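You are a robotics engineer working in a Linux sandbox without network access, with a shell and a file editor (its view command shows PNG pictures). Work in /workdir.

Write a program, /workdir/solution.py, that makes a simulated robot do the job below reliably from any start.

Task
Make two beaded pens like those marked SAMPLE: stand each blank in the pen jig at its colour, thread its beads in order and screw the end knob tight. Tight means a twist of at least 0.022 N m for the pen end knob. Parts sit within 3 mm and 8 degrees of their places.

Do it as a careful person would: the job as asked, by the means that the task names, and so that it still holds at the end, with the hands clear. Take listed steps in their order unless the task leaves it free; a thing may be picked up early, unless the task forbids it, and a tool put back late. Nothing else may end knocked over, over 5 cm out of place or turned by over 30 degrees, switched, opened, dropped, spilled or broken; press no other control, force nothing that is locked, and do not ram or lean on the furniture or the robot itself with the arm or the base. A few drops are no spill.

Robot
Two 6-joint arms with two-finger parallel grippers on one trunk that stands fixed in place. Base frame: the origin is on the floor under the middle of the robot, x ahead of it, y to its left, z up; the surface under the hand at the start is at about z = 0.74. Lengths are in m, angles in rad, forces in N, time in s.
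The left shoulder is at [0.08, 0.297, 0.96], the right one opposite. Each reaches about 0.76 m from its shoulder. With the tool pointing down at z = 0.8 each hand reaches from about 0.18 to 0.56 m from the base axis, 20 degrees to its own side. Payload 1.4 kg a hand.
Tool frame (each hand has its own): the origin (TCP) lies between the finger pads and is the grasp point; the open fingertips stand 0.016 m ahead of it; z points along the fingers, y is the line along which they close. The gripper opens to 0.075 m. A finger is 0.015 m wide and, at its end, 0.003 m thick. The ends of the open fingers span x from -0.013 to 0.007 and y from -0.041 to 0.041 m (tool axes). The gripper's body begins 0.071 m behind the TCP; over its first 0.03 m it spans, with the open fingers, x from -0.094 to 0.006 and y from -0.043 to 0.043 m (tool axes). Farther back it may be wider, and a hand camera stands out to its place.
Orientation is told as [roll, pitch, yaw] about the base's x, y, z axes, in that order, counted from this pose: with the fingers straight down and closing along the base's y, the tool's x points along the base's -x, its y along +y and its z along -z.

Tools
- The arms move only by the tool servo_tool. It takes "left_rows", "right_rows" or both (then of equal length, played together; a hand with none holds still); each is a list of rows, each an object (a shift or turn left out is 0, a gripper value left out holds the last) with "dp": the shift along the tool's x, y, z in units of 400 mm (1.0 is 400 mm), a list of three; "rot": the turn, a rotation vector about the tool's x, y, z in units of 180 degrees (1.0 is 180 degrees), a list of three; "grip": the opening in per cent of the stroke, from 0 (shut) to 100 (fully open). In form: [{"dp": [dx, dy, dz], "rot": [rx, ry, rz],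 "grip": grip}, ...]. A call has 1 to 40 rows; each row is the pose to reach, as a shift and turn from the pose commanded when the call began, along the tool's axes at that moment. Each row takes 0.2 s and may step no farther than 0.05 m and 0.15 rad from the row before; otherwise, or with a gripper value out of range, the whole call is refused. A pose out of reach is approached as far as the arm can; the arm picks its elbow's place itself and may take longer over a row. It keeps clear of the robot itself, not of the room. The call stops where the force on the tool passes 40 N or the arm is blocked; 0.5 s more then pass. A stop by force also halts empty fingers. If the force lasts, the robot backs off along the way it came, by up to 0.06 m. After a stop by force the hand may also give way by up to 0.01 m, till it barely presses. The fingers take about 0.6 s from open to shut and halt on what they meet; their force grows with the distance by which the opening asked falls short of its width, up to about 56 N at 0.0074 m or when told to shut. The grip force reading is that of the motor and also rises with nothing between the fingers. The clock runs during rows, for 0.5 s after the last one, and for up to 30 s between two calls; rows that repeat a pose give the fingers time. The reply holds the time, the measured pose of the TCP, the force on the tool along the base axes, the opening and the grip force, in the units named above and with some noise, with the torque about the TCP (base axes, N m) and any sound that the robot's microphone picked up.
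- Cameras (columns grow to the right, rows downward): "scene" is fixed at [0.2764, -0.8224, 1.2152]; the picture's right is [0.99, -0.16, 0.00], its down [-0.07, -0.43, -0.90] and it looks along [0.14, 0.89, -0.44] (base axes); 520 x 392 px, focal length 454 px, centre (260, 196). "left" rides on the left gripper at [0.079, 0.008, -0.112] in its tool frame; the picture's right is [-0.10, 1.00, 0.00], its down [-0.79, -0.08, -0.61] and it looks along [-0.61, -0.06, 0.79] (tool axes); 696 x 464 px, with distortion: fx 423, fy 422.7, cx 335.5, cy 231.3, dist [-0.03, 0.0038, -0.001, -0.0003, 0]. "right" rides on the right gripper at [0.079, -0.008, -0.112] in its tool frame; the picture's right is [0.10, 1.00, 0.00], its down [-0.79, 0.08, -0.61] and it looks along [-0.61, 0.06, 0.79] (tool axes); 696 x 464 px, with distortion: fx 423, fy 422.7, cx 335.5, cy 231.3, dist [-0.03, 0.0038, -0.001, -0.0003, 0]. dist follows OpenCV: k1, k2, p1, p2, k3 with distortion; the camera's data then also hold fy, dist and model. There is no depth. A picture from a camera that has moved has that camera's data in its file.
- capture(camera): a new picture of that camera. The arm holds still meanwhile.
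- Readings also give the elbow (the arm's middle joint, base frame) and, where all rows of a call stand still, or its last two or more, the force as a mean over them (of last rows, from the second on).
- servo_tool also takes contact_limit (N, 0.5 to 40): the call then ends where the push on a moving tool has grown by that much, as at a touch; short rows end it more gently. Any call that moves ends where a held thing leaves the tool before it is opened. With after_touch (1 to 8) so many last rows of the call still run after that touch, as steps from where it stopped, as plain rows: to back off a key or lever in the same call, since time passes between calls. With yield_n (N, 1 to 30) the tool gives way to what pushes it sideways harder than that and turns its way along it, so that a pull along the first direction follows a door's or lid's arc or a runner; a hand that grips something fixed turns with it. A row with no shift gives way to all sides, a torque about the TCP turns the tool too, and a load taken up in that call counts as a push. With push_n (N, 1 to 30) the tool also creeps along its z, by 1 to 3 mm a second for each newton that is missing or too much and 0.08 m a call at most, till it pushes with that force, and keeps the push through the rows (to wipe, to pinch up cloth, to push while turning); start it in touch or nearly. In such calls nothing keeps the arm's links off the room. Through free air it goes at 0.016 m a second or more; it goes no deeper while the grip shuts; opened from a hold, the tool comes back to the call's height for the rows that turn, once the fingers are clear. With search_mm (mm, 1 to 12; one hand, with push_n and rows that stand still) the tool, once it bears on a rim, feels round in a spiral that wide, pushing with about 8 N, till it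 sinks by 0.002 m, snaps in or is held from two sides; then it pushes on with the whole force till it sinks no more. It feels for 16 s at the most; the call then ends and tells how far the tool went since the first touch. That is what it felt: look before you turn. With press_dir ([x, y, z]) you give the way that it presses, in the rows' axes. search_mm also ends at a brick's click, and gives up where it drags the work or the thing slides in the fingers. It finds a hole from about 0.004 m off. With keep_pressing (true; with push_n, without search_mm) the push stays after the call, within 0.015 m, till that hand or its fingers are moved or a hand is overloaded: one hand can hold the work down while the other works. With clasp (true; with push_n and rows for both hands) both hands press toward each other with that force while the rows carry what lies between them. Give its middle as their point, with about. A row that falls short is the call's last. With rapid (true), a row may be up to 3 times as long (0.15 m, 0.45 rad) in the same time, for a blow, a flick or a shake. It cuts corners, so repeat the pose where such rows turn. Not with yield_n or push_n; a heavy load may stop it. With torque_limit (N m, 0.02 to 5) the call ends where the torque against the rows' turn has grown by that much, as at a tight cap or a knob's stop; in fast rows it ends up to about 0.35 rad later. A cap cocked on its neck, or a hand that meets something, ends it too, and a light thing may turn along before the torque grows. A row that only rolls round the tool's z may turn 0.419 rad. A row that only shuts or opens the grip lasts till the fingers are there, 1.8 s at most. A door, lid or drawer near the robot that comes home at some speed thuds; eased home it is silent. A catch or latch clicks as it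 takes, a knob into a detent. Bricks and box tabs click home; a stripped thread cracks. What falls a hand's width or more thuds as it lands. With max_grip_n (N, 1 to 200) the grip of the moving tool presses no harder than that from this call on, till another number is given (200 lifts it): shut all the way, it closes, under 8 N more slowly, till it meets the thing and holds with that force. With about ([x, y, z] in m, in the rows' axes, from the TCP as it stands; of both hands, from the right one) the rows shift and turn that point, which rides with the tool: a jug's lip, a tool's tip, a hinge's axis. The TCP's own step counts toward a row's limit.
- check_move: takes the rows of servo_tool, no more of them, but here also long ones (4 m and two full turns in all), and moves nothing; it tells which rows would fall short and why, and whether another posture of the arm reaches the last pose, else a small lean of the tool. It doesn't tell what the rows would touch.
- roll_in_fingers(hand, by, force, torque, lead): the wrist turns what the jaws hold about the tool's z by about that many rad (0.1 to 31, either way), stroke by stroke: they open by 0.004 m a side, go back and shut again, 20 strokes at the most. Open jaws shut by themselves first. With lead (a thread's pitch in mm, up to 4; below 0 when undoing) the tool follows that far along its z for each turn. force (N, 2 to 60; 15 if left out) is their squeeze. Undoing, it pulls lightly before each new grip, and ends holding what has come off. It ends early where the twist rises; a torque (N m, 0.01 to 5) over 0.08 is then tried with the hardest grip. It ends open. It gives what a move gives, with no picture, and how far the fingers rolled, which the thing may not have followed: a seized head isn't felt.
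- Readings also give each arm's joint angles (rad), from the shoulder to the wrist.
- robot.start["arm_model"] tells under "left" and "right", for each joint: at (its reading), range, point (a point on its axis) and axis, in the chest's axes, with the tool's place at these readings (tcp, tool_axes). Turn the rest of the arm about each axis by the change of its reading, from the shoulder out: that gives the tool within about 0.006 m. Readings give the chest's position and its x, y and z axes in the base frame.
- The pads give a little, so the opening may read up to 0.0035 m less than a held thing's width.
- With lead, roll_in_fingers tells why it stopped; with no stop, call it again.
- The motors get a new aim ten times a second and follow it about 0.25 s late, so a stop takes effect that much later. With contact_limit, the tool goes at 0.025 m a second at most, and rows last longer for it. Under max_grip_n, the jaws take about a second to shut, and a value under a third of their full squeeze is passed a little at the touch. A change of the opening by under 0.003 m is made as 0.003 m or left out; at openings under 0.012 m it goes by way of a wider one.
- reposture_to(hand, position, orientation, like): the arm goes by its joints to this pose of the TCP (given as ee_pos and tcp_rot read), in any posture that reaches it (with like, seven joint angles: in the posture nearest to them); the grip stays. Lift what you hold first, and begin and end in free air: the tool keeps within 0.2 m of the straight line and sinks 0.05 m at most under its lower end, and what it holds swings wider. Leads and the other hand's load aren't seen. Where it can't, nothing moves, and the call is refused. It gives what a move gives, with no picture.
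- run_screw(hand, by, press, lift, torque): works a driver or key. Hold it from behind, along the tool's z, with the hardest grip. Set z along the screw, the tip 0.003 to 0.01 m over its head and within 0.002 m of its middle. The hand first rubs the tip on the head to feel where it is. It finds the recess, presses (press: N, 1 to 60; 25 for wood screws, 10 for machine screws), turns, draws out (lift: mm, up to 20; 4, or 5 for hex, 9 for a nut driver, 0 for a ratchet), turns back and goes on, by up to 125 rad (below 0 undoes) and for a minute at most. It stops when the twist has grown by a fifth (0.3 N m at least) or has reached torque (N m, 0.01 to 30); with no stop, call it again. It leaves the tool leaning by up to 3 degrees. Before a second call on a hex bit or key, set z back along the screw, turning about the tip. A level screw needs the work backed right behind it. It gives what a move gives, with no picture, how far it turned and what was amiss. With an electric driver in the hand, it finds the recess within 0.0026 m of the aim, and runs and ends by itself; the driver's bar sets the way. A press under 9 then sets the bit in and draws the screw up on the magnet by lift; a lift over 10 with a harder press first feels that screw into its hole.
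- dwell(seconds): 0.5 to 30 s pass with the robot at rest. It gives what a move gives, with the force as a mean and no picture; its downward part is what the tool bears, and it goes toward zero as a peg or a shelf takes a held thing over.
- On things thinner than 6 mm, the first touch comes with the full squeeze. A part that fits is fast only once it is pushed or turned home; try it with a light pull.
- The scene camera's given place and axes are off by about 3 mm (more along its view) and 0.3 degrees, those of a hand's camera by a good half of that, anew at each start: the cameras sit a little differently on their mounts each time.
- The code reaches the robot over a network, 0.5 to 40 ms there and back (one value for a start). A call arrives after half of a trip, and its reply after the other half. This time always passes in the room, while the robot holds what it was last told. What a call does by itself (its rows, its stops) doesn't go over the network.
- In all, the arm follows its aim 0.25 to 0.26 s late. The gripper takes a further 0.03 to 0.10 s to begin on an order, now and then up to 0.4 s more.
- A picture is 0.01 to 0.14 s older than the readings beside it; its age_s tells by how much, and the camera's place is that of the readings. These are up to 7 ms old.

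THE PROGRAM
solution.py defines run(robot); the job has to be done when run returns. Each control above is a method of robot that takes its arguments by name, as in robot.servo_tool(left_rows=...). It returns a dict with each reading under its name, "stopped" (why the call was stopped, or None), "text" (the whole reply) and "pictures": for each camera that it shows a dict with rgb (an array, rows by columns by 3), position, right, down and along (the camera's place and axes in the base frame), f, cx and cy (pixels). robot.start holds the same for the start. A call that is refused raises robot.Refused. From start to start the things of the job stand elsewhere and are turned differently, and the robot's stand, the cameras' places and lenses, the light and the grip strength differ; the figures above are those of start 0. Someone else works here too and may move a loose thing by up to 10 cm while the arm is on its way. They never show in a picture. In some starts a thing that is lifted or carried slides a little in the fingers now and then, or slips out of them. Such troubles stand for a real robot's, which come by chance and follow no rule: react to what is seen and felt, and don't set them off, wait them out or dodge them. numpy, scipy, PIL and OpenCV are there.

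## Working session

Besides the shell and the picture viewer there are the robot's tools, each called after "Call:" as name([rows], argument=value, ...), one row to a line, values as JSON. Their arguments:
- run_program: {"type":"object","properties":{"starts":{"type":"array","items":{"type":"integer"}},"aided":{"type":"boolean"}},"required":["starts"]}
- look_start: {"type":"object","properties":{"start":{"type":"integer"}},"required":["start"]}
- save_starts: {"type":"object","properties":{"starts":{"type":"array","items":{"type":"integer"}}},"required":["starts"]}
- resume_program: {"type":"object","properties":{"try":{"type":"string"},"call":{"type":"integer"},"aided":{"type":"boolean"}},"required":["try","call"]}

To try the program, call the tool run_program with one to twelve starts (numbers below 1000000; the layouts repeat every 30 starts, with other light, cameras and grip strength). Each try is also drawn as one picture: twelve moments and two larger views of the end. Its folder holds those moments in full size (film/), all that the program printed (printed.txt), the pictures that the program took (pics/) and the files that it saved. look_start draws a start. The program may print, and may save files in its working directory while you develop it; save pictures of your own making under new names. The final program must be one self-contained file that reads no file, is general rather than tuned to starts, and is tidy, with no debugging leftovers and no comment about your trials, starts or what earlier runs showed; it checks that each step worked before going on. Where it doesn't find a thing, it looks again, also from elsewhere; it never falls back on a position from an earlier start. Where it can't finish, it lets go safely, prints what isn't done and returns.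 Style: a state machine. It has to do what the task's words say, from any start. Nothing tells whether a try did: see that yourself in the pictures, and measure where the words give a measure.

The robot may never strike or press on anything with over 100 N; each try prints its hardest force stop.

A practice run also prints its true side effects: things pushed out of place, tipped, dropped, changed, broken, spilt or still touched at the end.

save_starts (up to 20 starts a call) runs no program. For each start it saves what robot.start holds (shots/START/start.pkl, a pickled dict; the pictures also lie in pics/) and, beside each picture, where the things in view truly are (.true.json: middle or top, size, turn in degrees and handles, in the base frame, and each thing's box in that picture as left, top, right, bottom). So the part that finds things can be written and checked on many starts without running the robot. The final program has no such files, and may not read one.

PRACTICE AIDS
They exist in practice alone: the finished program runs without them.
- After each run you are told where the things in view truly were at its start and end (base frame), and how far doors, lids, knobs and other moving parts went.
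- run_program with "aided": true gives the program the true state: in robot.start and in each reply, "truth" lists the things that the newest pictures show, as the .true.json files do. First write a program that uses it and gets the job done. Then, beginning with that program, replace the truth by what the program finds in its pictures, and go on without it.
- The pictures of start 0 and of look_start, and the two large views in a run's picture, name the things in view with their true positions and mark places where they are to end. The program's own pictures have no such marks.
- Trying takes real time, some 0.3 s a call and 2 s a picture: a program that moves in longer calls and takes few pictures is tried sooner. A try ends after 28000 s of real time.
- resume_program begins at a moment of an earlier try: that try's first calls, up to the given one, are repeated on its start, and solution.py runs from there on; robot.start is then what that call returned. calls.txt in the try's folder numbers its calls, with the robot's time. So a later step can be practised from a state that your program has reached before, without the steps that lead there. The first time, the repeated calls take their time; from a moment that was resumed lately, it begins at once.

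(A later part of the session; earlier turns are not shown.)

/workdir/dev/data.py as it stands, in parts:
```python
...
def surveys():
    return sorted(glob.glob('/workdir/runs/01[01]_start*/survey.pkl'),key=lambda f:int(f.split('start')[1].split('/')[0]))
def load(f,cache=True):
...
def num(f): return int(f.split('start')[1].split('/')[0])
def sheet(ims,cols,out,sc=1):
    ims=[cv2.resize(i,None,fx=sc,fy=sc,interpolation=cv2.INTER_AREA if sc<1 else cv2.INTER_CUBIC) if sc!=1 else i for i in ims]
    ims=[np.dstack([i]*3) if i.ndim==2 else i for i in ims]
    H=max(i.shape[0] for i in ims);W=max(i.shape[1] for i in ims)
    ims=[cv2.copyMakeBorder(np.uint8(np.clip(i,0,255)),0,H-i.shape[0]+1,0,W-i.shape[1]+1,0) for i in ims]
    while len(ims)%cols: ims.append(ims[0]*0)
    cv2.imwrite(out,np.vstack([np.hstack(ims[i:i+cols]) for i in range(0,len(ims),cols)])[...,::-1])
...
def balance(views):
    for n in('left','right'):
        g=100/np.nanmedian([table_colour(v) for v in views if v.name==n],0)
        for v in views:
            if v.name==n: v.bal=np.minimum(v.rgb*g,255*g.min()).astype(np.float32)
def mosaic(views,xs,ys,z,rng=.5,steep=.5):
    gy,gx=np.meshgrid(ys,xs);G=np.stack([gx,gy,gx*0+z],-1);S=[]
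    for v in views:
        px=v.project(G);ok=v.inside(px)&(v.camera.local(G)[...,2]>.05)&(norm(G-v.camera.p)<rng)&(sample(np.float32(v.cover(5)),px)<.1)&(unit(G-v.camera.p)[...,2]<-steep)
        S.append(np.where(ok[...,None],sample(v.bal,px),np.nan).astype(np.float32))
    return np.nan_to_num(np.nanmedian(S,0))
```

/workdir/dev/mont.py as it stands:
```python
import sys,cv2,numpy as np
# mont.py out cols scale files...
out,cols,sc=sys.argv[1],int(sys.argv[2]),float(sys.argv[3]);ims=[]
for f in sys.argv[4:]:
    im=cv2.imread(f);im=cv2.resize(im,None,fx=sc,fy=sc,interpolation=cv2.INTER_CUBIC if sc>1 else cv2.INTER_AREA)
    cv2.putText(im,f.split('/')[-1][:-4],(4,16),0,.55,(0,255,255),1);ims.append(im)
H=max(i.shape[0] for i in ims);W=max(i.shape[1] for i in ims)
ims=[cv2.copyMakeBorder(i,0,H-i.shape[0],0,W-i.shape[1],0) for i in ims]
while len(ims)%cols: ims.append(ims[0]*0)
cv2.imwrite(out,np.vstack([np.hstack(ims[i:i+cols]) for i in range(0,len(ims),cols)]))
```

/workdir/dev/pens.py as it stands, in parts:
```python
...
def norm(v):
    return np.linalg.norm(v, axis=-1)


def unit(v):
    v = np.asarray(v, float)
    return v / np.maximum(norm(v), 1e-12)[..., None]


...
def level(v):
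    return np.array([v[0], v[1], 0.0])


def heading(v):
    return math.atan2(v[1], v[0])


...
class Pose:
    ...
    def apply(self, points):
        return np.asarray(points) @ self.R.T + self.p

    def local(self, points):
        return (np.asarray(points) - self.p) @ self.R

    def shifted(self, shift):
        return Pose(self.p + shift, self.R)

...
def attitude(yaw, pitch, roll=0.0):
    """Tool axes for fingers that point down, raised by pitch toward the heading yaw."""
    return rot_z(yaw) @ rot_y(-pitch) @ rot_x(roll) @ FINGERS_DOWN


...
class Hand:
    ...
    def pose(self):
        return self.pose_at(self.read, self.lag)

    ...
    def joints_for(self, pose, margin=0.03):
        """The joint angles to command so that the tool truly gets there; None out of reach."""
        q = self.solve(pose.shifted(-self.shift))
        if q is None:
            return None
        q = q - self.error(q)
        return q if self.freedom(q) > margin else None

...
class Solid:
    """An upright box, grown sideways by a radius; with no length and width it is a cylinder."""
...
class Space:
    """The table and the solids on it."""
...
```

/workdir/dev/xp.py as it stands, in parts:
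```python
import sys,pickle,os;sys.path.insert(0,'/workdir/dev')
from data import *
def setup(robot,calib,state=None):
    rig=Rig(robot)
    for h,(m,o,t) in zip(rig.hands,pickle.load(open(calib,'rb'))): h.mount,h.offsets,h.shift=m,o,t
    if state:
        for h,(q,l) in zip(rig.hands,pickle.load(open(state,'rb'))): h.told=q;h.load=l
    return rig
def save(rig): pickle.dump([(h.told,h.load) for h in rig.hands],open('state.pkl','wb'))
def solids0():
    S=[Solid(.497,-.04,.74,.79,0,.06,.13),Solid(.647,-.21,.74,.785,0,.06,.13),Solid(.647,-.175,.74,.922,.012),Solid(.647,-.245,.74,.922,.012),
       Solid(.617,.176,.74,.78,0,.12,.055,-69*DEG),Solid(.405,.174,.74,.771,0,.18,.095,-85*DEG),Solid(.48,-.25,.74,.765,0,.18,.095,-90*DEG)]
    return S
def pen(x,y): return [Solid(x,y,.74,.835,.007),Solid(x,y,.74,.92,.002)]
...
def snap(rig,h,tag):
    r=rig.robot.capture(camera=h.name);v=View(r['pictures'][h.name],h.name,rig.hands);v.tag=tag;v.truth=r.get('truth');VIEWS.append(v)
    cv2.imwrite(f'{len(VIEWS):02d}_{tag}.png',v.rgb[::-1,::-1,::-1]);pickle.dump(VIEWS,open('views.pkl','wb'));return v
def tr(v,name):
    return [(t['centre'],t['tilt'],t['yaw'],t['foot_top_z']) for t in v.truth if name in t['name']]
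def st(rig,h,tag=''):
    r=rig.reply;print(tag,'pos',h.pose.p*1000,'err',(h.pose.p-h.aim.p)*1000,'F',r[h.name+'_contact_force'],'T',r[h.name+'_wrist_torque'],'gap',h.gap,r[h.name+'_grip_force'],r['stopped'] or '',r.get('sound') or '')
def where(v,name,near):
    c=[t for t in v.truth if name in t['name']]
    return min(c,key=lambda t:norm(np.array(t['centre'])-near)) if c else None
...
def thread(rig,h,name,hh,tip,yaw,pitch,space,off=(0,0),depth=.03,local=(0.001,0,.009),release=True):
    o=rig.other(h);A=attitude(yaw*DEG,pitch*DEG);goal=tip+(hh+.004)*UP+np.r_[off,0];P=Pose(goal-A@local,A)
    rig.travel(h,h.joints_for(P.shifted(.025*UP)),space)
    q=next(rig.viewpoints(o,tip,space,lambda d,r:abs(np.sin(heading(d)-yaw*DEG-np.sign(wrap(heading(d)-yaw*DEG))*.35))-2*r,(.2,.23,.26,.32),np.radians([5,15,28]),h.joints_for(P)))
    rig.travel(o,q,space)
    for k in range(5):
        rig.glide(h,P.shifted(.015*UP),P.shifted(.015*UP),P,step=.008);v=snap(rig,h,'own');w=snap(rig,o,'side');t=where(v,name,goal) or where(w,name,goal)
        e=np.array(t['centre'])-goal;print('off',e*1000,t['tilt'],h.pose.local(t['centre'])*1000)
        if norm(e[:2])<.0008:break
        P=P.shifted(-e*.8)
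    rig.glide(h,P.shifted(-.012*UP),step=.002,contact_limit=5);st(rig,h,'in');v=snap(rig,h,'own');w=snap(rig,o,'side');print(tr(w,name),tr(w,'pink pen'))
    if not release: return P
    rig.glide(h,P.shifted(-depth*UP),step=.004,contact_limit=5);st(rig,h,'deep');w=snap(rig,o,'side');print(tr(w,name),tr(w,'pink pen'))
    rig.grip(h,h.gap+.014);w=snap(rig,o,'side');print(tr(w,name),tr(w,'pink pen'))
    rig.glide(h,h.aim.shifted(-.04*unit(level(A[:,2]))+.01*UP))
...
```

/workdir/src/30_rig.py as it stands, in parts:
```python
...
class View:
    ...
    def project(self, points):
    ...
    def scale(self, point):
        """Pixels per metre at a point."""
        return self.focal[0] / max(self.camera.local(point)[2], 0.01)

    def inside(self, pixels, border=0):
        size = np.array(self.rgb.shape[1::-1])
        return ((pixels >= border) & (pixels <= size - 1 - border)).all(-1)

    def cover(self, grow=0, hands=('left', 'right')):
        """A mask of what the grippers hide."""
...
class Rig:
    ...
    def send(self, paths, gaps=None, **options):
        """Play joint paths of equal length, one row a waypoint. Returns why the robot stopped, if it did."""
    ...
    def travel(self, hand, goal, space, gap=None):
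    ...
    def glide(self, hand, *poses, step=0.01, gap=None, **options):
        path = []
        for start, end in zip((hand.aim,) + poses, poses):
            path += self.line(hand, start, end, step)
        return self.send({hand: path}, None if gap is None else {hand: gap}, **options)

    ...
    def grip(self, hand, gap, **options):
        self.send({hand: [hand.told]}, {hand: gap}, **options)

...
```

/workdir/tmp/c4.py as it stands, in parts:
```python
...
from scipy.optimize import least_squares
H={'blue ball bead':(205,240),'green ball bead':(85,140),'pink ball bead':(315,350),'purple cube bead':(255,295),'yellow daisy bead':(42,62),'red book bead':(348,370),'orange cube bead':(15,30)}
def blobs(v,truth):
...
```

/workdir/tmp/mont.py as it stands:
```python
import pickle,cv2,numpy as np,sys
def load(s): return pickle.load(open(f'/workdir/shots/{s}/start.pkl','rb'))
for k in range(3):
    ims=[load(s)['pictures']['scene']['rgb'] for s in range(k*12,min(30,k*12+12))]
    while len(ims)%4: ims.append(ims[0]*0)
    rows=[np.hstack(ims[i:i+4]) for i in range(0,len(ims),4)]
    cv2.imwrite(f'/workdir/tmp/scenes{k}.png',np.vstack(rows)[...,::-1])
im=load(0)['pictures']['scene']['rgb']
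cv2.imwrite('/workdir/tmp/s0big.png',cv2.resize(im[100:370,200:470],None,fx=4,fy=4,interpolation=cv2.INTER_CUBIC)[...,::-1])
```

```bash
cd /workdir && tail -1 runs/018_start0/calls.txt; cat > solution.py <<'E'
import sys;sys.path.insert(0,'/workdir/dev')
from xp import *
def run(robot):
    rig=setup(robot,'/workdir/runs/010_start0/calib.pkl','/workdir/runs/018_start0/state2.pkl');L,R=rig.hands
    space=Space(solids0()+pen(.606,.204)+pen(.497,-.005)+[Solid(.497,-.005,.8,.905,.011)]);tip=np.array([.497,-.005,.910])
    loc=np.array([0,0,.009]);last=[None,0]
    def rep(tag):
        r=rig.reply;v=snap(rig,L,tag);k=where(v,'knob',tip);b=where(v,'pink pen',tip);p=where(v,'pink ball',tip)
        if k and b:
            rel=k['yaw']-b['yaw']
            if last[0] is not None:last[1]+=(rel-last[0]+180)%360-180
            last[0]=rel
        print(tag,'z %.1f'%(L.pose.apply(loc)[2]*1e3),'F',r['left_contact_force'],'Tz',r['left_wrist_torque'][2],r['right_wrist_torque'][2],'gap',L.gap,r['left_grip_force'],'knob',k and(k['centre'],k['tilt'],k['yaw'],k['foot_top_z']),'blank',b and(b['tilt'],b['yaw'],b['foot_top_z'][0]),'ball',p and p['yaw'],'rel',last[1],r['stopped'] or '',[l for l in r['text'].split('\n') if 'sound' in l or 'heard' in l])
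        return k
    k=rep('start')
    if k['centre'][2]<.914:return
    A=attitude(45*DEG,70*DEG);G=Pose(np.array([.497,-.005,.815])-A@[0,0,.007],A);fw=unit(level(A[:,2]))
    rig.travel(R,R.joints_for(G.shifted(-.04*fw)),space,.04);rig.glide(R,G,step=.005);st(rig,R,'hold');e=R.pose.p-G.p;rig.glide(R,G.shifted(-e));st(rig,R,'hold')
    rig.grip(R,0,max_grip_n=20);st(rig,R,'hold');snap(rig,R,'holder');k=rep('held')
    def P(yaw,dz=0): A=attitude(yaw*DEG,35*DEG);return Pose(c+dz*UP-A@loc,A)
    def arc(a,b,dz=0,step=7): 
        n=int(abs(b-a)/step)+1;return rig.send({L:[L.joints_for(P(y,dz),0) for y in np.linspace(a,b,n+1)]})
    same=0
    for s in range(45):
        c=np.array(k['centre'])
        arc(-85,20,.004);rig.glide(L,P(20,-.001));rig.grip(L,0,max_grip_n=6);arc(20,-85,-.002);b=last[1];k=rep('turn');rig.grip(L,.026)
        same+=abs(last[1]-b)<30
        if same>=3:break
    rep('end');save(rig)
E
```

```text
369 400.6 s capture
```

Call:
resume_program(try="018_start0", call=369, aided=true)

```text
start 0: the program ran to its end; ended at 661 s after 140 calls; force stops 0; side effects: pen blank pink is still touched; picture: runs/019_start0/film.png
truly, at the start (base frame, m): pink pen blank middle [0.628, 0.148, 0.827], turned -69.0 degrees; cream ball bead middle [0.507, -0.273, 0.756], turned -90.0 degrees; gold spacer bead middle [0.331, -0.286, 0.744], turned -99.0 degrees; red book bead middle [0.427, 0.199, 0.759], turned -85.0 degrees; gold spacer bead middle [0.435, -0.091, 0.744], turned 151.0 degrees; pink ball bead middle [0.433, 0.034, 0.748], turned 176.0 degrees; teal pen blank middle [0.606, 0.204, 0.827], turned -69.0 degrees; purple cube bead middle [0.431, 0.153, 0.755], turned -85.0 degrees; yellow daisy bead middle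 [0.397, -0.357, 0.745], turned 22.0 degrees; white barrel bead middle [0.39, -0.192, 0.75], turned 99.0 degrees; gold spacer bead middle [0.447, -0.168, 0.752], turned 131.0 degrees; green ball bead middle [0.623, 0.038, 0.748], turned 132.0 degrees; pen end knob middle [0.423, 0.244, 0.756], turned -85.0 degrees; pen end knob middle [0.383, 0.149, 0.756], turned -85.0 degrees; blue ball bead middle [0.375, 0.24, 0.756], turned -85.0 degrees; bead board middle [0.405, 0.174, 0.746], turned -85.0 degrees
truly, at the end (base frame, m): pink pen blank middle [0.499, -0.003, 0.828], turned 31.0 degrees; cream ball bead middle [0.499, -0.003, 0.842], turned 20.0 degrees; gold spacer bead middle [0.499, -0.003, 0.854], turned 34.0 degrees; red book bead middle [0.499, -0.002, 0.869], turned -38.0 degrees; gold spacer bead middle [0.499, -0.002, 0.884], turned -115.0 degrees; pink ball bead middle [0.5, -0.001, 0.896], turned 154.0 degrees; teal pen blank middle [0.605, 0.205, 0.827], turned -71.0 degrees; purple cube bead middle [0.429, 0.153, 0.755], turned -84.0 degrees; yellow daisy bead middle [0.397, -0.357, 0.745], turned 22.0 degrees; white barrel bead middle [0.39, -0.192, 0.75], turned 99.0 degrees; gold spacer bead middle [0.447, -0.168, 0.752], turned 131.0 degrees; green ball bead middle [0.623, 0.038, 0.748], turned 132.0 degrees; pen end knob middle [0.499, -0.001, 0.913], turned 45.0 degrees; pen end knob middle [0.382, 0.148, 0.756], turned -84.0 degrees; bead board middle [0.403, 0.173, 0.746], turned -84.0 degrees; pen blank holder middle [0.614, 0.177, 0.76], turned -71.0 degrees
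 910.2 F [-5.0, 0.3, -0.6] Tz 0.03 -0.01 gap 0.0136 5.0 knob ([0.498, -0.001, 0.914], 2, -69.0, [0.906, 0.922]) blank (2, 28.0, 0.746) ball -153.0 rel -945.0  []
turn z 910.2 F [-8.4, 2.8, 0.4] Tz 0.07 -0.01 gap 0.0136 5.7 knob ([0.498, -0.001, 0.914], 2, -174.0, [0.906, 0.922]) blank (2, 29.0, 0.746) ball 154.0 rel -1051.0  []
turn z 910.5 F [-6.8, 2.6, 0.0] Tz 0.09 -0.03 gap 0.0136 4.4 knob ([0.498, -0.001, 0.914], 2, 83.0, [0.906, 0.922]) blank (2, 29.0, 0.746) ball 153.0 rel -1154.0  []
turn z 910.1 F [-10.4, 4.2, -2.4] Tz 0.12 0.01 gap 0.0136 6.6 knob ([0.498, -0.001, 0.914], 2, -22.0, [0.906, 0.922]) blank (2, 29.0, 0.746) ball 151.0 rel -1259.0  []
turn z 910.3 F [-7.3, 1.7, -2.6] Tz 0.06 -0.05 gap 0.0136 4.7 knob ([0.498, -0.001, 0.913], 2, -123.0, [0.905, 0.922]) blank (2, 29.0, 0.746) ball 130.0 rel -1360.0  []
turn z 910.0 F [2.0, -1.3, 1.3] Tz 0.09 0.05 gap 0.0158 4.8 knob ([0.498, -0.001, 0.913], 2, -122.0, [0.905, 0.922]) blank (2, 30.0, 0.746) ball 31.0 rel -1360.0  []
turn z 910.3 F [-1.2, 1.3, -1.3] Tz 0.02 -0.01 gap 0.0136 5.8 knob ([0.498, -0.001, 0.913], 2, 131.0, [0.905, 0.921]) blank (2, 30.0, 0.746) ball 20.0 rel -1467.0  []
turn z 909.6 F [-11.3, 4.0, -1.2] Tz 0.05 -0.01 gap 0.0136 6.4 knob ([0.498, -0.001, 0.913], 2, 27.0, [0.905, 0.921]) blank (2, 30.0, 0.746) ball -31.0 rel -1571.0  []
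turn z 909.4 F [-4.2, 1.8, -2.0] Tz 0.07 0.01 gap 0.0136 6.2 knob ([0.499, -0.001, 0.913], 2, -74.0, [0.905, 0.921]) blank (2, 30.0, 0.746) ball -58.0 rel -1672.0  []
turn z 908.7 F [-8.0, 4.0, 0.2] Tz 0.05 0.0 gap 0.014 3.3 knob ([0.498, -0.001, 0.913], 2, -130.0, [0.905, 0.921]) blank (2, 30.0, 0.746) ball -142.0 rel -1728.0  []
turn z 910.0 F [-4.9, 2.5, 0.3] Tz 0.05 0.01 gap 0.0136 3.7 knob ([0.499, -0.001, 0.913], 2, 127.0, [0.905, 0.921]) blank (2, 30.0, 0.746) ball -157.0 rel -1831.0  []
turn z 909.6 F [-10.3, 4.4, -0.6] Tz 0.14 -0.03 gap 0.0136 7.3 knob ([0.499, -0.001, 0.913], 2, 45.0, [0.905, 0.921]) blank (2, 30.0, 0.746) ball 179.0 rel -1913.0  []
turn z 908.9 F [-7.3, 2.6, -0.2] Tz 0.1 -0.1 gap 0.0138 6.7 knob ([0.499, -0.001, 0.913], 2, 45.0, [0.905, 0.921]) blank (2, 30.0, 0.746) ball 165.0 rel -1913.0  []
turn z 908.6 F [-8.5, 3.6, -0.1] Tz 0.13 -0.07 gap 0.0138 5.3 knob ([0.499, -0.001, 0.913], 2, 45.0, [0.905, 0.921]) blank (2, 31.0, 0.746) ball 154.0 rel -1914.0  []
end z 908.2 F [-1.8, 1.3, -0.5] Tz 0.09 -0.01 gap 0.0258 0.1 knob ([0.499, -0.001, 0.913], 2, 45.0, [0.905, 0.921]) blank (2, 31.0, 0.746) ball 154.0 rel -1914.0  []
```

```bash
cd /workdir && cat runs/019_start0/printed.txt | cut -c1-220 | head -16; ls runs/019_start0 | tr '\n' ' '; rm -f tmp/a.png; python dev/mont.py tmp/a.png 2 1 runs/019_start0/02_holder.png runs/019_start0/04_turn.png runs/019_start0/16_turn.png runs/019_start0/25_turn.png
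```

```text
start z 911.8 F [-1.1, 0.1, -0.7] Tz -0.02 -0.07 gap 0.0284 0.0 knob ([0.496, -0.006, 0.915], 1, 155.0, [0.908, 0.923]) blank (1, 27.0, 0.746) ball -76.0 rel 0  []
hold pos [493.53 -12.1  823.36] err [ 1.23 -2.46  6.01] F [-1.7, -0.8, 1.1] T [0.01, -0.04, 0.0] gap 0.0396 0.1  
hold pos [491.17 -10.04 814.79] err [ 0.05 -2.85  3.41] F [-1.3, -0.9, 1.2] T [0.0, 0.01, 0.04] gap 0.0396 0.0  
hold pos [491.64  -9.36 815.17] err [ 0.52 -2.16  3.78] F [-0.2, -0.2, 0.9] T [-0.04, -0.01, -0.01] gap 0.011 22.2  
held z 911.8 F [-0.3, 0.8, -0.8] Tz 0.01 -0.01 gap 0.0284 0.0 knob ([0.498, -0.002, 0.915], 1, 155.0, [0.907, 0.923]) blank (1, 26.0, 0.746) ball -77.0 rel 1.0  []
turn z 910.5 F [-6.4, 2.0, 0.6] Tz 0.05 -0.06 gap 0.0136 5.8 knob ([0.498, -0.001, 0.915], 2, 49.0, [0.907, 0.923]) blank (2, 26.0, 0.746) ball -100.0 rel -105.0  []
turn z 911.2 F [-6.9, 2.1, 0.2] Tz 0.05 -0.04 gap 0.0136 6.3 knob ([0.498, -0.001, 0.915], 2, -54.0, [0.907, 0.923]) blank (2, 27.0, 0.746) ball -100.0 rel -209.0  []
turn z 911.9 F [-9.2, 3.5, 0.7] Tz 0.05 -0.05 gap 0.0136 6.7 knob ([0.498, -0.001, 0.915], 2, -162.0, [0.907, 0.923]) blank (2, 27.0, 0.746) ball -100.0 rel -317.0  []
turn z 912.4 F [-5.0, 1.3, -2.2] Tz 0.03 -0.03 gap 0.0136 6.5 knob ([0.498, -0.001, 0.915], 2, 94.0, [0.907, 0.923]) blank (2, 27.0, 0.746) ball -100.0 rel -421.0  []
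turn z 912.6 F [-6.5, 2.3, 0.7] Tz 0.09 -0.07 gap 0.0136 6.4 knob ([0.498, -0.001, 0.915], 2, -9.0, [0.907, 0.923]) blank (2, 27.0, 0.746) ball -100.0 rel -524.0  []
turn z 911.3 F [-6.1, 1.7, 0.1] Tz 0.02 -0.03 gap 0.0136 5.1 knob ([0.498, -0.001, 0.915], 2, -117.0, [0.906, 0.923]) blank (2, 28.0, 0.746) ball -100.0 rel -633.0  []
turn z 912.1 F [-9.1, 2.5, 1.1] Tz 0.07 0.02 gap 0.0136 6.7 knob ([0.498, -0.001, 0.914], 2, 139.0, [0.906, 0.922]) blank (2, 28.0, 0.746) ball -100.0 rel -737.0  []
turn z 909.8 F [-7.4, 1.9, -0.2] Tz 0.06 -0.04 gap 0.0136 4.8 knob ([0.498, -0.001, 0.914], 2, 37.0, [0.906, 0.922]) blank (2, 28.0, 0.746) ball -105.0 rel -839.0  []
turn z 910.2 F [-5.0, 0.3, -0.6] Tz 0.03 -0.01 gap 0.0136 5.0 knob ([0.498, -0.001, 0.914], 2, -69.0, [0.906, 0.922]) blank (2, 28.0, 0.746) ball -153.0 rel -945.0  []
turn z 910.2 F [-8.4, 2.8, 0.4] Tz 0.07 -0.01 gap 0.0136 5.7 knob ([0.498, -0.001, 0.914], 2, -174.0, [0.906, 0.922]) blank (2, 29.0, 0.746) ball 154.0 rel -1051.0  []
turn z 910.5 F [-6.8, 2.6, 0.0] Tz 0.09 -0.03 gap 0.0136 4.4 knob ([0.498, -0.001, 0.914], 2, 83.0, [0.906, 0.922]) blank (2, 29.0, 0.746) ball 153.0 rel -1154.0  []
01_start.png 02_holder.png 03_held.png 04_turn.png 05_turn.png 06_turn.png 07_turn.png 08_turn.png 09_turn.png 10_turn.png 11_turn.png 12_turn.png 13_turn.png 14_turn.png 15_turn.png 16_turn.png 17_turn.png 18_turn.png 19_turn.png 20_turn.png 21_turn.png 22_turn.png 23_turn.png 24_turn.png 25_turn.png 26_end.png calls.txt film film.png pics printed.txt solution.py state.pkl views.pkl 
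```

View /workdir/tmp/a.png

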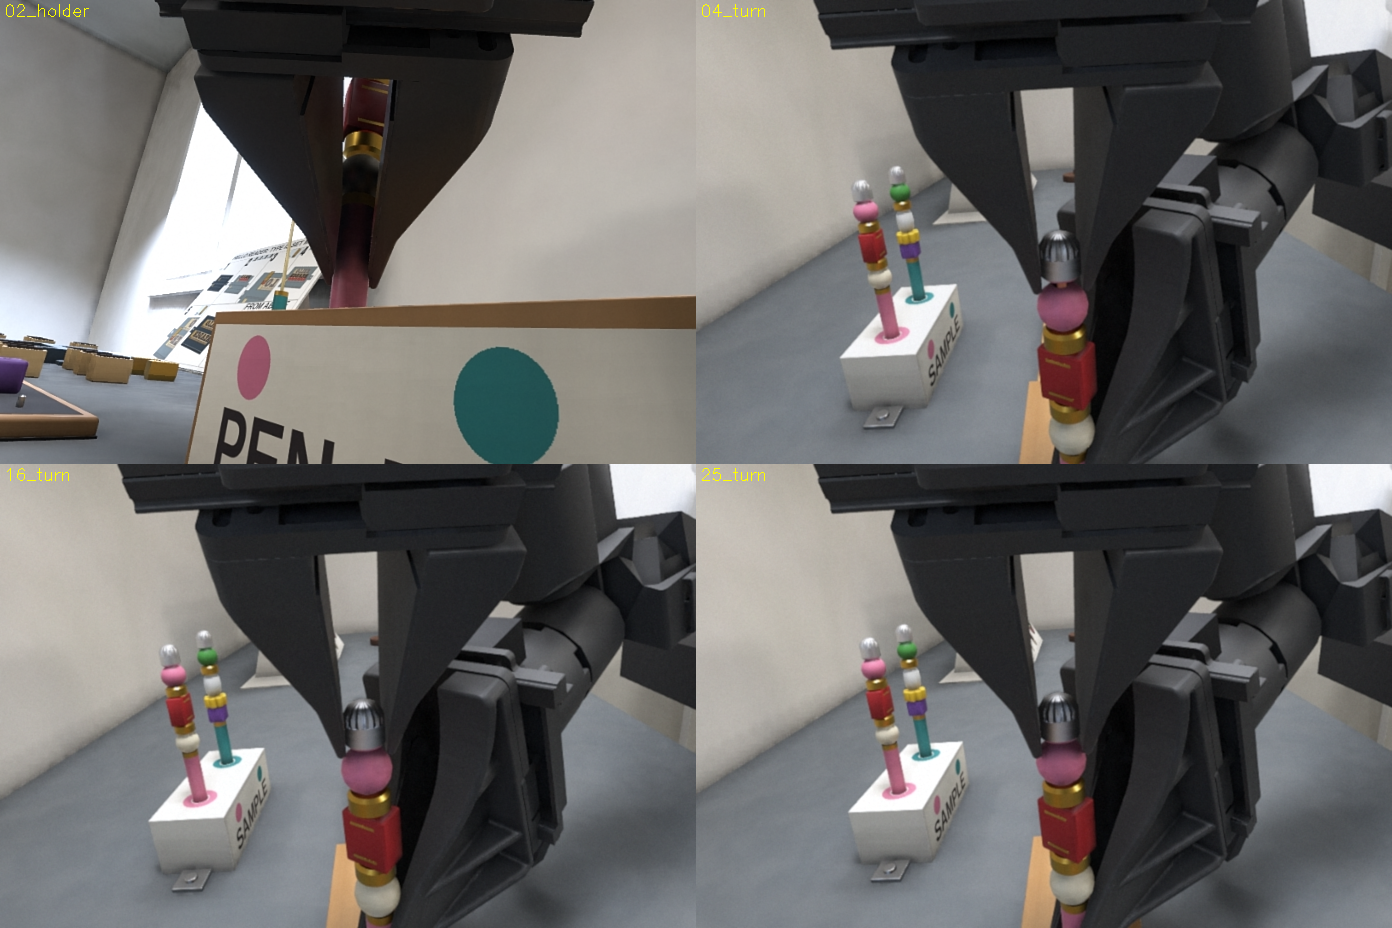

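```bash
cd /workdir && tail -1 runs/019_start0/calls.txt; cat > solution.py <<'E'
import sys;sys.path.insert(0,'/workdir/dev')
from xp import *
def run(robot):
    rig=setup(robot,'/workdir/runs/010_start0/calib.pkl','/workdir/runs/019_start0/state.pkl');L,R=rig.hands
    tip=np.array([.497,-.005,.910])
    loc=np.array([0,0,.009]);last=[None,0]
    def rep(tag):
        r=rig.reply;v=snap(rig,L,tag);k=where(v,'knob',tip);b=where(v,'pink pen',tip);p=where(v,'pink ball',tip)
        if k and b:
            rel=k['yaw']-b['yaw']
            if last[0] is not None:last[1]+=(rel-last[0]+180)%360-180
            last[0]=rel
        print(tag,'yaw %.0f'%(heading(L.pose.R[:,2])/DEG),'z %.1f'%(L.pose.apply(loc)[2]*1e3),'F',r['left_contact_force'],'Tz',r['left_wrist_torque'][2],r['right_wrist_torque'][2],'gap',L.gap,r['left_grip_force'],'knob',k and(k['centre'],k['yaw']),'blank',b and b['yaw'],'ball',p and p['yaw'],'rel',last[1],r['stopped'] or '',[l for l in r['text'].split('\n') if 'sound' in l or 'heard' in l])
        return k
    k=rep('start');c=np.array(k['centre'])
    def P(yaw,dz=0): A=attitude(yaw*DEG,35*DEG);return Pose(c+dz*UP-A@loc,A)
    def arc(a,b,dz=0,step=7,**o): 
        n=int(abs(b-a)/step)+1;return rig.send({L:[L.joints_for(P(y,dz),0) for y in np.linspace(a,b,n+1)]},**o)
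    def stroke(tag,F,a=20,b=-85,**o):
        now=heading(L.aim.R[:,2])/DEG
        arc(now,a,.006);rig.glide(L,P(a,.001));rig.grip(L,0,max_grip_n=F);arc(a,b,.001,**o);rep(tag);rig.grip(L,.026)
    rig.glide(L,P(-85,.008))
    stroke('tight lim',8,torque_limit=.03);stroke('tight lim',8,torque_limit=.05)
    for i in range(4):stroke('undo',10,-85,20)
    for i in range(6):stroke('lim',8,torque_limit=.03)
    for F in(4,8,12,16,22,30,45):stroke('F%d'%F,F)
    save(rig)
E
```

```text
509 661.2 s capture
```

Call:
resume_program(try="019_start0", call=509, aided=true)

```text
start 0: the program ran to its end; ended at 877 s after 116 calls; force stops 0; side effects: pen blank pink is still touched; bead cream1 is still touched; picture: runs/020_start0/film.png
truly, at the start (base frame, m): pink pen blank middle [0.628, 0.148, 0.827], turned -69.0 degrees; cream ball bead middle [0.507, -0.273, 0.756], turned -90.0 degrees; gold spacer bead middle [0.331, -0.286, 0.744], turned -99.0 degrees; red book bead middle [0.427, 0.199, 0.759], turned -85.0 degrees; gold spacer bead middle [0.435, -0.091, 0.744], turned 151.0 degrees; pink ball bead middle [0.433, 0.034, 0.748], turned 176.0 degrees; teal pen blank middle [0.606, 0.204, 0.827], turned -69.0 degrees; purple cube bead middle [0.431, 0.153, 0.755], turned -85.0 degrees; yellow daisy bead middle [0.397, -0.357, 0.745], turned 22.0 degrees; white barrel bead middle [0.39, -0.192, 0.75], turned 99.0 degrees; gold spacer bead middle [0.447, -0.168, 0.752], turned 131.0 degrees; green ball bead middle [0.623, 0.038, 0.748], turned 132.0 degrees; pen end knob middle [0.423, 0.244, 0.756], turned -85.0 degrees; pen end knob middle [0.383, 0.149, 0.756], turned -85.0 degrees; blue ball bead middle [0.375, 0.24,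 0.756], turned -85.0 degrees; bead board middle [0.405, 0.174, 0.746], turned -85.0 degrees
truly, at the end (base frame, m): pink pen blank middle [0.498, -0.004, 0.828], turned -17.0 degrees; cream ball bead middle [0.499, -0.003, 0.842], turned -21.0 degrees; gold spacer bead middle [0.499, -0.003, 0.854], turned -7.0 degrees; red book bead middle [0.499, -0.002, 0.869], turned -80.0 degrees; gold spacer bead middle [0.499, -0.002, 0.884], turned -156.0 degrees; pink ball bead middle [0.499, -0.001, 0.896], turned 104.0 degrees; teal pen blank middle [0.605, 0.205, 0.827], turned -71.0 degrees; purple cube bead middle [0.429, 0.153, 0.755], turned -84.0 degrees; yellow daisy bead middle [0.397, -0.357, 0.745], turned 22.0 degrees; white barrel bead middle [0.39, -0.192, 0.75], turned 99.0 degrees; gold spacer bead middle [0.447, -0.168, 0.752], turned 131.0 degrees; green ball bead middle [0.623, 0.038, 0.748], turned 132.0 degrees; pen end knob middle [0.498, -0.001, 0.913], turned -2.0 degrees; pen end knob middle [0.382, 0.148, 0.756], turned -84.0 degrees; bead board middle [0.403, 0.173, 0.746], turned -84.0 degrees; pen blank holder middle [0.614, 0.177, 0.76], turned -71.0 degrees
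ap 0.0136 11.5 knob ([0.5, -0.001, 0.913], -106.0) blank 31.0 ball 146.0 rel 209.0  []
undo yaw 20 z 913.3 F [8.1, -8.5, 2.0] Tz -0.07 0.0 gap 0.0134 10.5 knob ([0.5, -0.001, 0.913], -1.0) blank 31.0 ball 146.0 rel 314.0  []
undo yaw 19 z 915.7 F [3.4, -2.6, 2.4] Tz -0.04 0.0 gap 0.0134 10.8 knob ([0.5, -0.001, 0.913], 103.0) blank 31.0 ball 146.0 rel 418.0  []
lim yaw -82 z 913.5 F [-2.5, 0.4, -0.3] Tz 0.03 -0.02 gap 0.0134 11.2 knob ([0.5, -0.001, 0.913], -3.0) blank 31.0 ball 146.0 rel 312.0  []
lim yaw -82 z 913.5 F [7.4, -3.4, 0.9] Tz 0.11 0.05 gap 0.0136 7.2 knob ([0.499, -0.001, 0.913], -110.0) blank 31.0 ball 146.0 rel 205.0  []
lim yaw -83 z 912.5 F [10.0, -5.4, 1.5] Tz 0.06 0.01 gap 0.0136 11.0 knob ([0.499, -0.001, 0.913], 145.0) blank 31.0 ball 146.0 rel 100.0  []
lim yaw -79 z 913.4 F [4.0, -1.8, 1.7] Tz -0.04 0.01 gap 0.0136 7.3 knob ([0.499, -0.001, 0.913], 46.0) blank 31.0 ball 146.0 rel 1.0 stopped in row 17 (left hand): the torque grew by the amount asked; the commanded pose is now the measured one []
lim yaw 5 z 911.7 F [-4.2, 4.0, 0.4] Tz -0.06 0.02 gap 0.0136 5.6 knob ([0.499, -0.001, 0.913], 46.0) blank 31.0 ball 146.0 rel 1.0 stopped in row 4 (left hand): the torque grew by the amount asked; the commanded pose is now the measured one []
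lim yaw 9 z 912.3 F [-3.7, 3.4, -2.5] Tz -0.07 0.0 gap 0.0136 7.5 knob ([0.499, -0.001, 0.913], 46.0) blank 31.0 ball 146.0 rel 1.0 stopped in row 4 (left hand): the torque grew by the amount asked; the commanded pose is now the measured one []
F4 yaw -81 z 913.2 F [-7.1, 3.3, -3.7] Tz 0.06 -0.05 gap 0.0136 6.6 knob ([0.499, -0.001, 0.913], 46.0) blank 31.0 ball 146.0 rel 1.0  []
F8 yaw -81 z 911.8 F [-4.5, 0.8, -1.6] Tz 0.12 -0.07 gap 0.0136 7.7 knob ([0.499, -0.001, 0.913], 46.0) blank 31.0 ball 146.0 rel 1.0  []
F12 yaw -81 z 911.4 F [-6.9, 2.5, -2.4] Tz 0.1 -0.1 gap 0.0134 14.5 knob ([0.499, -0.001, 0.913], 46.0) blank 31.0 ball 146.0 rel 1.0  []
F16 yaw -81 z 912.2 F [-11.2, 3.5, -3.9] Tz 0.17 -0.1 gap 0.0136 11.6 knob ([0.499, -0.001, 0.913], 45.0) blank 31.0 ball 146.0 rel 0.0  []
F22 yaw -81 z 912.8 F [-7.9, 2.0, -3.2] Tz 0.18 -0.11 gap 0.0132 22.5 knob ([0.499, -0.001, 0.913], 45.0) blank 31.0 ball 146.0 rel 0.0  []
F30 yaw -81 z 911.7 F [-9.8, 4.2, -4.7] Tz 0.21 -0.13 gap 0.0132 29.2 knob ([0.499, -0.001, 0.913], 44.0) blank 30.0 ball 145.0 rel 0.0  []
F45 yaw -81 z 915.1 F [2.1, -2.8, -0.1] Tz 0.24 -0.11 gap 0.0128 40.3 knob ([0.498, -0.001, 0.913], -3.0) blank -17.0 ball 104.0 rel 0.0  []
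```

```bash
cd /workdir && cat runs/020_start0/printed.txt | cut -c1-260
```

```text
start yaw -84 z 908.0 F [-1.7, 0.4, -0.8] Tz 0.03 -0.05 gap 0.0258 0.0 knob ([0.499, -0.001, 0.913], 45.0) blank 31.0 ball 154.0 rel 0  []
tight lim yaw -60 z 909.6 F [3.0, -1.0, 1.2] Tz -0.02 0.0 gap 0.0136 5.1 knob ([0.499, -0.001, 0.913], 45.0) blank 31.0 ball 146.0 rel 0.0 stopped in row 15 (left hand): the torque grew by the amount asked; the commanded pose is now the measured one []
tight lim yaw 2 z 912.6 F [-3.9, 3.7, -0.9] Tz -0.04 0.06 gap 0.0136 7.8 knob ([0.499, -0.001, 0.913], 47.0) blank 31.0 ball 146.0 rel 2.0 stopped in row 5 (left hand): the torque grew by the amount asked; the commanded pose is now the measured one []
undo yaw 20 z 915.0 F [-6.4, 5.9, -0.4] Tz -0.11 -0.02 gap 0.0134 13.4 knob ([0.5, -0.001, 0.913], 149.0) blank 31.0 ball 146.0 rel 104.0  []
undo yaw 20 z 913.7 F [3.6, -3.1, -0.4] Tz 0.02 -0.06 gap 0.0136 11.5 knob ([0.5, -0.001, 0.913], -106.0) blank 31.0 ball 146.0 rel 209.0  []
undo yaw 20 z 913.3 F [8.1, -8.5, 2.0] Tz -0.07 0.0 gap 0.0134 10.5 knob ([0.5, -0.001, 0.913], -1.0) blank 31.0 ball 146.0 rel 314.0  []
undo yaw 19 z 915.7 F [3.4, -2.6, 2.4] Tz -0.04 0.0 gap 0.0134 10.8 knob ([0.5, -0.001, 0.913], 103.0) blank 31.0 ball 146.0 rel 418.0  []
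lim yaw -82 z 913.5 F [-2.5, 0.4, -0.3] Tz 0.03 -0.02 gap 0.0134 11.2 knob ([0.5, -0.001, 0.913], -3.0) blank 31.0 ball 146.0 rel 312.0  []
lim yaw -82 z 913.5 F [7.4, -3.4, 0.9] Tz 0.11 0.05 gap 0.0136 7.2 knob ([0.499, -0.001, 0.913], -110.0) blank 31.0 ball 146.0 rel 205.0  []
lim yaw -83 z 912.5 F [10.0, -5.4, 1.5] Tz 0.06 0.01 gap 0.0136 11.0 knob ([0.499, -0.001, 0.913], 145.0) blank 31.0 ball 146.0 rel 100.0  []
lim yaw -79 z 913.4 F [4.0, -1.8, 1.7] Tz -0.04 0.01 gap 0.0136 7.3 knob ([0.499, -0.001, 0.913], 46.0) blank 31.0 ball 146.0 rel 1.0 stopped in row 17 (left hand): the torque grew by the amount asked; the commanded pose is now the measured one []
lim yaw 5 z 911.7 F [-4.2, 4.0, 0.4] Tz -0.06 0.02 gap 0.0136 5.6 knob ([0.499, -0.001, 0.913], 46.0) blank 31.0 ball 146.0 rel 1.0 stopped in row 4 (left hand): the torque grew by the amount asked; the commanded pose is now the measured one []
lim yaw 9 z 912.3 F [-3.7, 3.4, -2.5] Tz -0.07 0.0 gap 0.0136 7.5 knob ([0.499, -0.001, 0.913], 46.0) blank 31.0 ball 146.0 rel 1.0 stopped in row 4 (left hand): the torque grew by the amount asked; the commanded pose is now the measured one []
F4 yaw -81 z 913.2 F [-7.1, 3.3, -3.7] Tz 0.06 -0.05 gap 0.0136 6.6 knob ([0.499, -0.001, 0.913], 46.0) blank 31.0 ball 146.0 rel 1.0  []
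F8 yaw -81 z 911.8 F [-4.5, 0.8, -1.6] Tz 0.12 -0.07 gap 0.0136 7.7 knob ([0.499, -0.001, 0.913], 46.0) blank 31.0 ball 146.0 rel 1.0  []
F12 yaw -81 z 911.4 F [-6.9, 2.5, -2.4] Tz 0.1 -0.1 gap 0.0134 14.5 knob ([0.499, -0.001, 0.913], 46.0) blank 31.0 ball 146.0 rel 1.0  []
F16 yaw -81 z 912.2 F [-11.2, 3.5, -3.9] Tz 0.17 -0.1 gap 0.0136 11.6 knob ([0.499, -0.001, 0.913], 45.0) blank 31.0 ball 146.0 rel 0.0  []
F22 yaw -81 z 912.8 F [-7.9, 2.0, -3.2] Tz 0.18 -0.11 gap 0.0132 22.5 knob ([0.499, -0.001, 0.913], 45.0) blank 31.0 ball 146.0 rel 0.0  []
F30 yaw -81 z 911.7 F [-9.8, 4.2, -4.7] Tz 0.21 -0.13 gap 0.0132 29.2 knob ([0.499, -0.001, 0.913], 44.0) blank 30.0 ball 145.0 rel 0.0  []
F45 yaw -81 z 915.1 F [2.1, -2.8, -0.1] Tz 0.24 -0.11 gap 0.0128 40.3 knob ([0.498, -0.001, 0.913], -3.0) blank -17.0 ball 104.0 rel 0.0  []
```

```bash
cd /workdir && cat > tmp/t.py <<'E'
import sys;sys.path.insert(0,'dev')
from data import *
import time
ims=[]
for f in surveys():
    if num(f) not in(10,18,22):continue
    hands,views,truth=load(f);balance(views);t=time.time()
    M=mosaic(views,np.arange(.78,.2,-.0015),np.arange(.48,-.62,-.0015),.752);print(time.time()-t,M.shape)
    ims.append(M*1.1)
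sheet(ims,1,'tmp/a.png',1.35)
E
rm -f tmp/a.png; python tmp/t.py 2>&1 | grep -v Warn
```

```text
  return np.nan_to_num(np.nanmedian(S,0))
2.5397391319274902 (387, 734, 3)
2.096391201019287 (387, 734, 3)
2.2487642765045166 (387, 734, 3)
```

View /workdir/tmp/a.png

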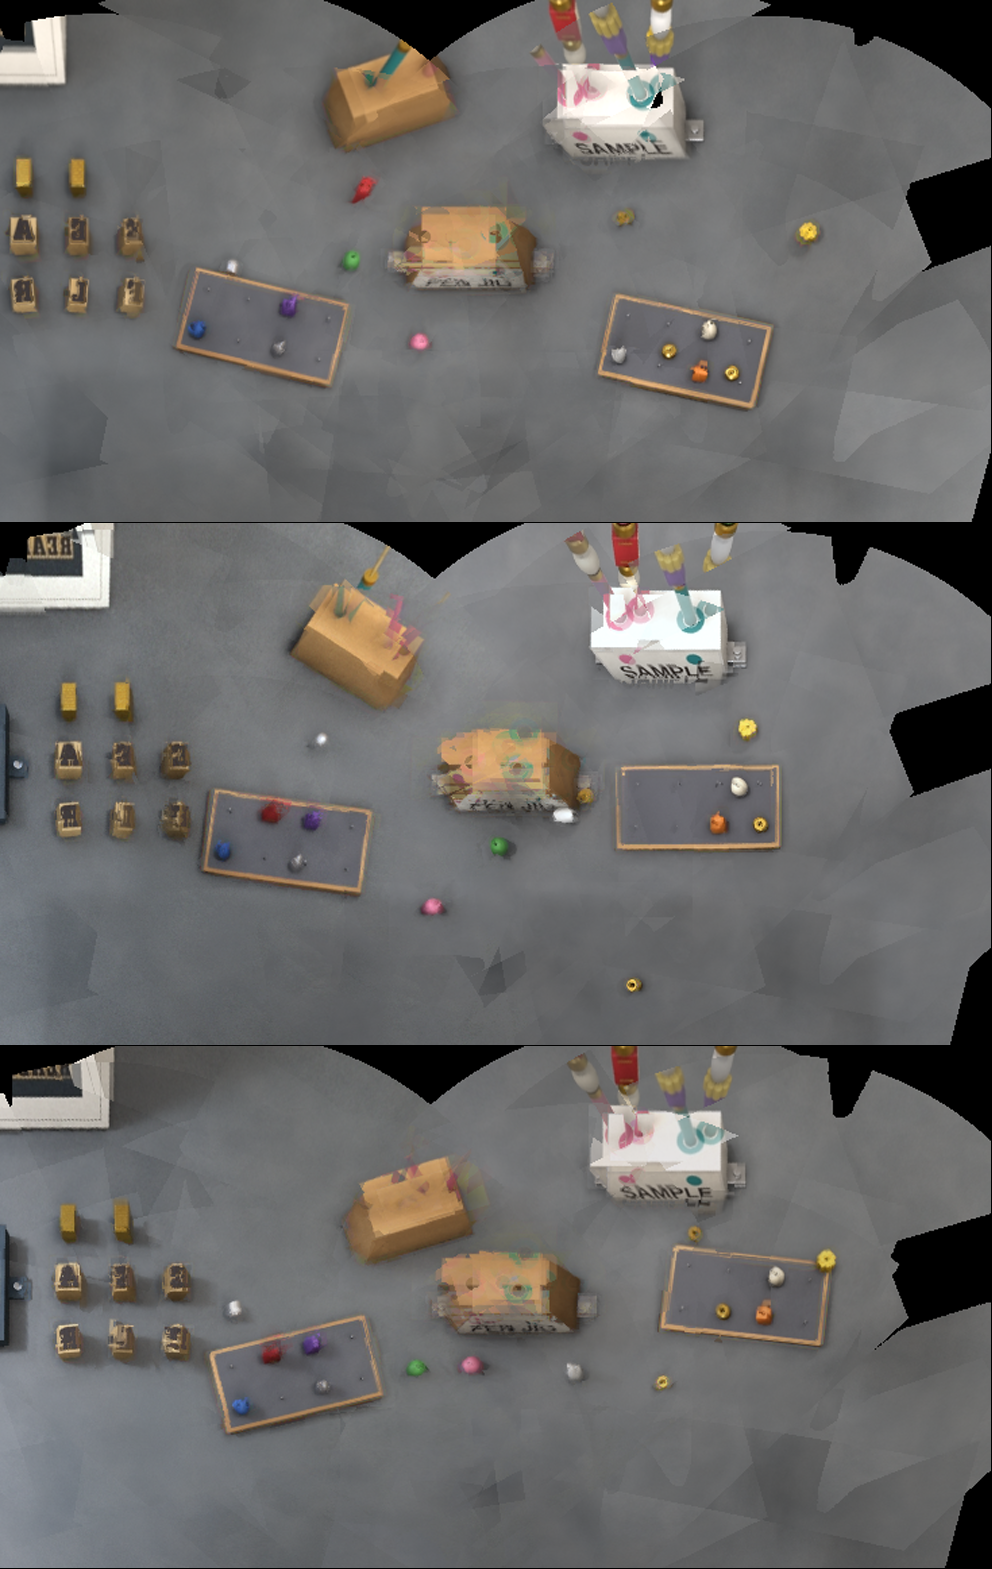

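```bash
cd /workdir && cat > tmp/t.py <<'E'
import sys;sys.path.insert(0,'dev')
from data import *
ims=[]
def crop(v,c,mm=.022,n=110):
    p=v.project(np.array(c));s=v.scale(np.array(c))*mm
    g=np.stack(np.meshgrid(np.linspace(1,-1,n),np.linspace(1,-1,n)),-1)*s+p
    return cv2.remap(v.bal,g.astype(np.float32),None,cv2.INTER_CUBIC)*1.15
for f in surveys():
    hands,views,truth=load(f);balance(views)
    T={}
    for tt in truth:
        for t in tt or []: T[(t['name'],round(t['centre'][0]*50),round(t['centre'][1]*50))]=t
    row=[]
    for t in T.values():
        if 'knob' in t['name'] or (t['tilt']>10):
            c=np.array(t['centre']);vs=[v for v in views if v.inside(v.project(c),20) and v.camera.local(c)[2]>0 and not v.cover(3)[int(v.project(c)[1]),int(v.project(c)[0])]]
            vs.sort(key=lambda v:norm(v.camera.p-c))
            row+=[crop(v,c) for v in vs[:3]];print(num(f),t['name'],t['tilt'],[round(norm(v.camera.p-c),2) for v in vs[:3]])
    ims+=row
sheet(ims,12,'tmp/a.png')
E
rm -f tmp/a.png; python tmp/t.py 2>&1 | grep -v Warn | tr '\n' ';' | sed 's/np.float64//g'
```

```text
Traceback (most recent call last):;  File "/workdir/tmp/t.py", line 12, in <module>;    for t in tt or []: T[(t['name'],round(t['centre'][0]*50),round(t['centre'][1]*50))]=t;                          ~^^^^^^^^;TypeError: string indices must be integers, not 'str';
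```

View /workdir/tmp/a.png

```text
The path /workdir/tmp/a.png does not exist. Please provide a valid path.
```

```bash
cd /workdir && python - <<'E'
import sys;sys.path.insert(0,'dev')
from data import *
h,v,t=load(surveys()[0]);print(type(t),len(t));print(t[0] if isinstance(t,list) else list(t.items())[:2]);print([x['name'] for x in (t if isinstance(t,list) else t.values())])
E
cat runs/011_start1/solution.py
```

```text
<class 'list'> 23
{'name': 'pink pen blank', 'centre': [0.628, 0.148, 0.827], 'size': [0.012, 0.012, 0.164], 'yaw': -69.0, 'tilt': 0, 'foot_top_z': [0.745, 0.909]}
['pink pen blank', 'cream ball bead', 'gold spacer bead', 'red book bead', 'gold spacer bead', 'pink ball bead', 'teal pen blank', 'purple cube bead', 'yellow daisy bead', 'white barrel bead', 'gold spacer bead', 'green ball bead', 'pen end knob', 'pen end knob', 'blue ball bead', 'bead board', 'letter l block', 'letter r block', 'letter e block', 'letter e block', 'letter f block', 'orange cube bead', 'bead board']
import sys,time,os,pickle
sys.path.insert(0,'/workdir/dev')
from pens import *
np.set_printoptions(precision=2,suppress=True,linewidth=200)
def run(robot):
    rig=Rig(robot);views=[];truth={}
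    def T(r):
        for t in r.get('truth',[]) if isinstance(r.get('truth',[]),list) else r['truth']['things']:
            truth[(t['name'],tuple(np.round(t['centre'],2)))]=t
    print(type(robot.start.get('truth')))
    T(robot.start)
    n=len(SURVEY)
    def pose(h,i):
        x,y,z,yaw,pitch,roll=SURVEY[i%n];return h.solve(Pose(np.array([x,y*h.side,z]),attitude(*np.radians([yaw*h.side,pitch,roll*h.side]))))
    rig.move_together({rig.left:pose(rig.left,0)})
    for i in range(n):
        s=rig.move_together({rig.left:pose(rig.left,i),rig.right:pose(rig.right,i+7)})
        if s:print(s)
        for h in rig.hands:
            r=robot.capture(camera=h.name);T(r);views.append(View(r['pictures'][h.name],h.name,rig.hands))
    pickle.dump((views,list(truth.values())),open('survey.pkl','wb'))
    for h in rig.hands: fit_mount(h,[v for v in views if v.name==h.name])
    print(fit_offsets(rig.hands,views),len(truth))
    for h in rig.hands:print(h.offsets/DEG)
```

```bash
cd /workdir && cat >> dev/data.py <<'E'
def crop(v,c,mm=.022,n=110,im=None):
    p=v.project(np.array(c));s=v.scale(np.array(c))*mm
    g=np.stack(np.meshgrid(np.linspace(1,-1,n),np.linspace(1,-1,n)),-1)*s+p
    return cv2.remap(v.bal*1.15 if im is None else im,g.astype(np.float32),None,cv2.INTER_CUBIC)
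E
cat > tmp/t.py <<'E'
import sys;sys.path.insert(0,'dev')
from data import *
ims=[]
for f in surveys():
    hands,views,truth=load(f);balance(views)
    row=[]
    for t in truth:
        if 'knob' in t['name'] or (t['tilt']>10):
            c=np.array(t['centre']);vs=[v for v in views if v.inside(v.project(c),20) and v.camera.local(c)[2]>0 and not v.cover(3)[int(v.project(c)[1]),int(v.project(c)[0])]]
            vs.sort(key=lambda v:norm(v.camera.p-c))
            row+=[crop(v,c) for v in vs[:3]];print(num(f),t['name'][:9],t['tilt'],round(norm(vs[0].camera.p-c),2))
    ims+=row
sheet(ims,12,'tmp/a.png')
E
rm -f tmp/a.png; python tmp/t.py 2>&1 | grep -v Warn | tr '\n' ';' | sed 's/np.float64//g'
```

```text
0 pen end k 0 0.29;0 pen end k 0 0.25;1 cream bal 38 0.34;1 pen end k 0 0.38;1 pen end k 0 0.27;2 purple cu 40 0.35;2 pen end k 0 0.28;2 pen end k 0 0.3;5 red book  90 0.33;5 pen end k 0 0.28;5 pen end k 0 0.26;8 cream bal 59 0.38;8 pen end k 0 0.38;8 pen end k 0 0.26;10 green bal 180 0.35;10 pen end k 90 0.35;10 pen end k 0 0.26;11 cream bal 100 0.33;11 red book  90 0.27;11 pen end k 0 0.26;11 pen end k 0 0.24;16 gold spac 58 0.33;16 pen end k 0 0.32;16 pen end k 0 0.26;17 purple cu 90 0.33;17 pen end k 0 0.26;17 pen end k 0 0.29;18 gold spac 29 0.3;18 white bar 85 0.3;18 pen end k 0 0.35;18 pen end k 0 0.27;22 gold spac 180 0.4;22 pen end k 90 0.29;22 pen end k 0 0.27;28 yellow da 180 0.33;28 pen end k 90 0.33;28 pen end k 0 0.33;
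```

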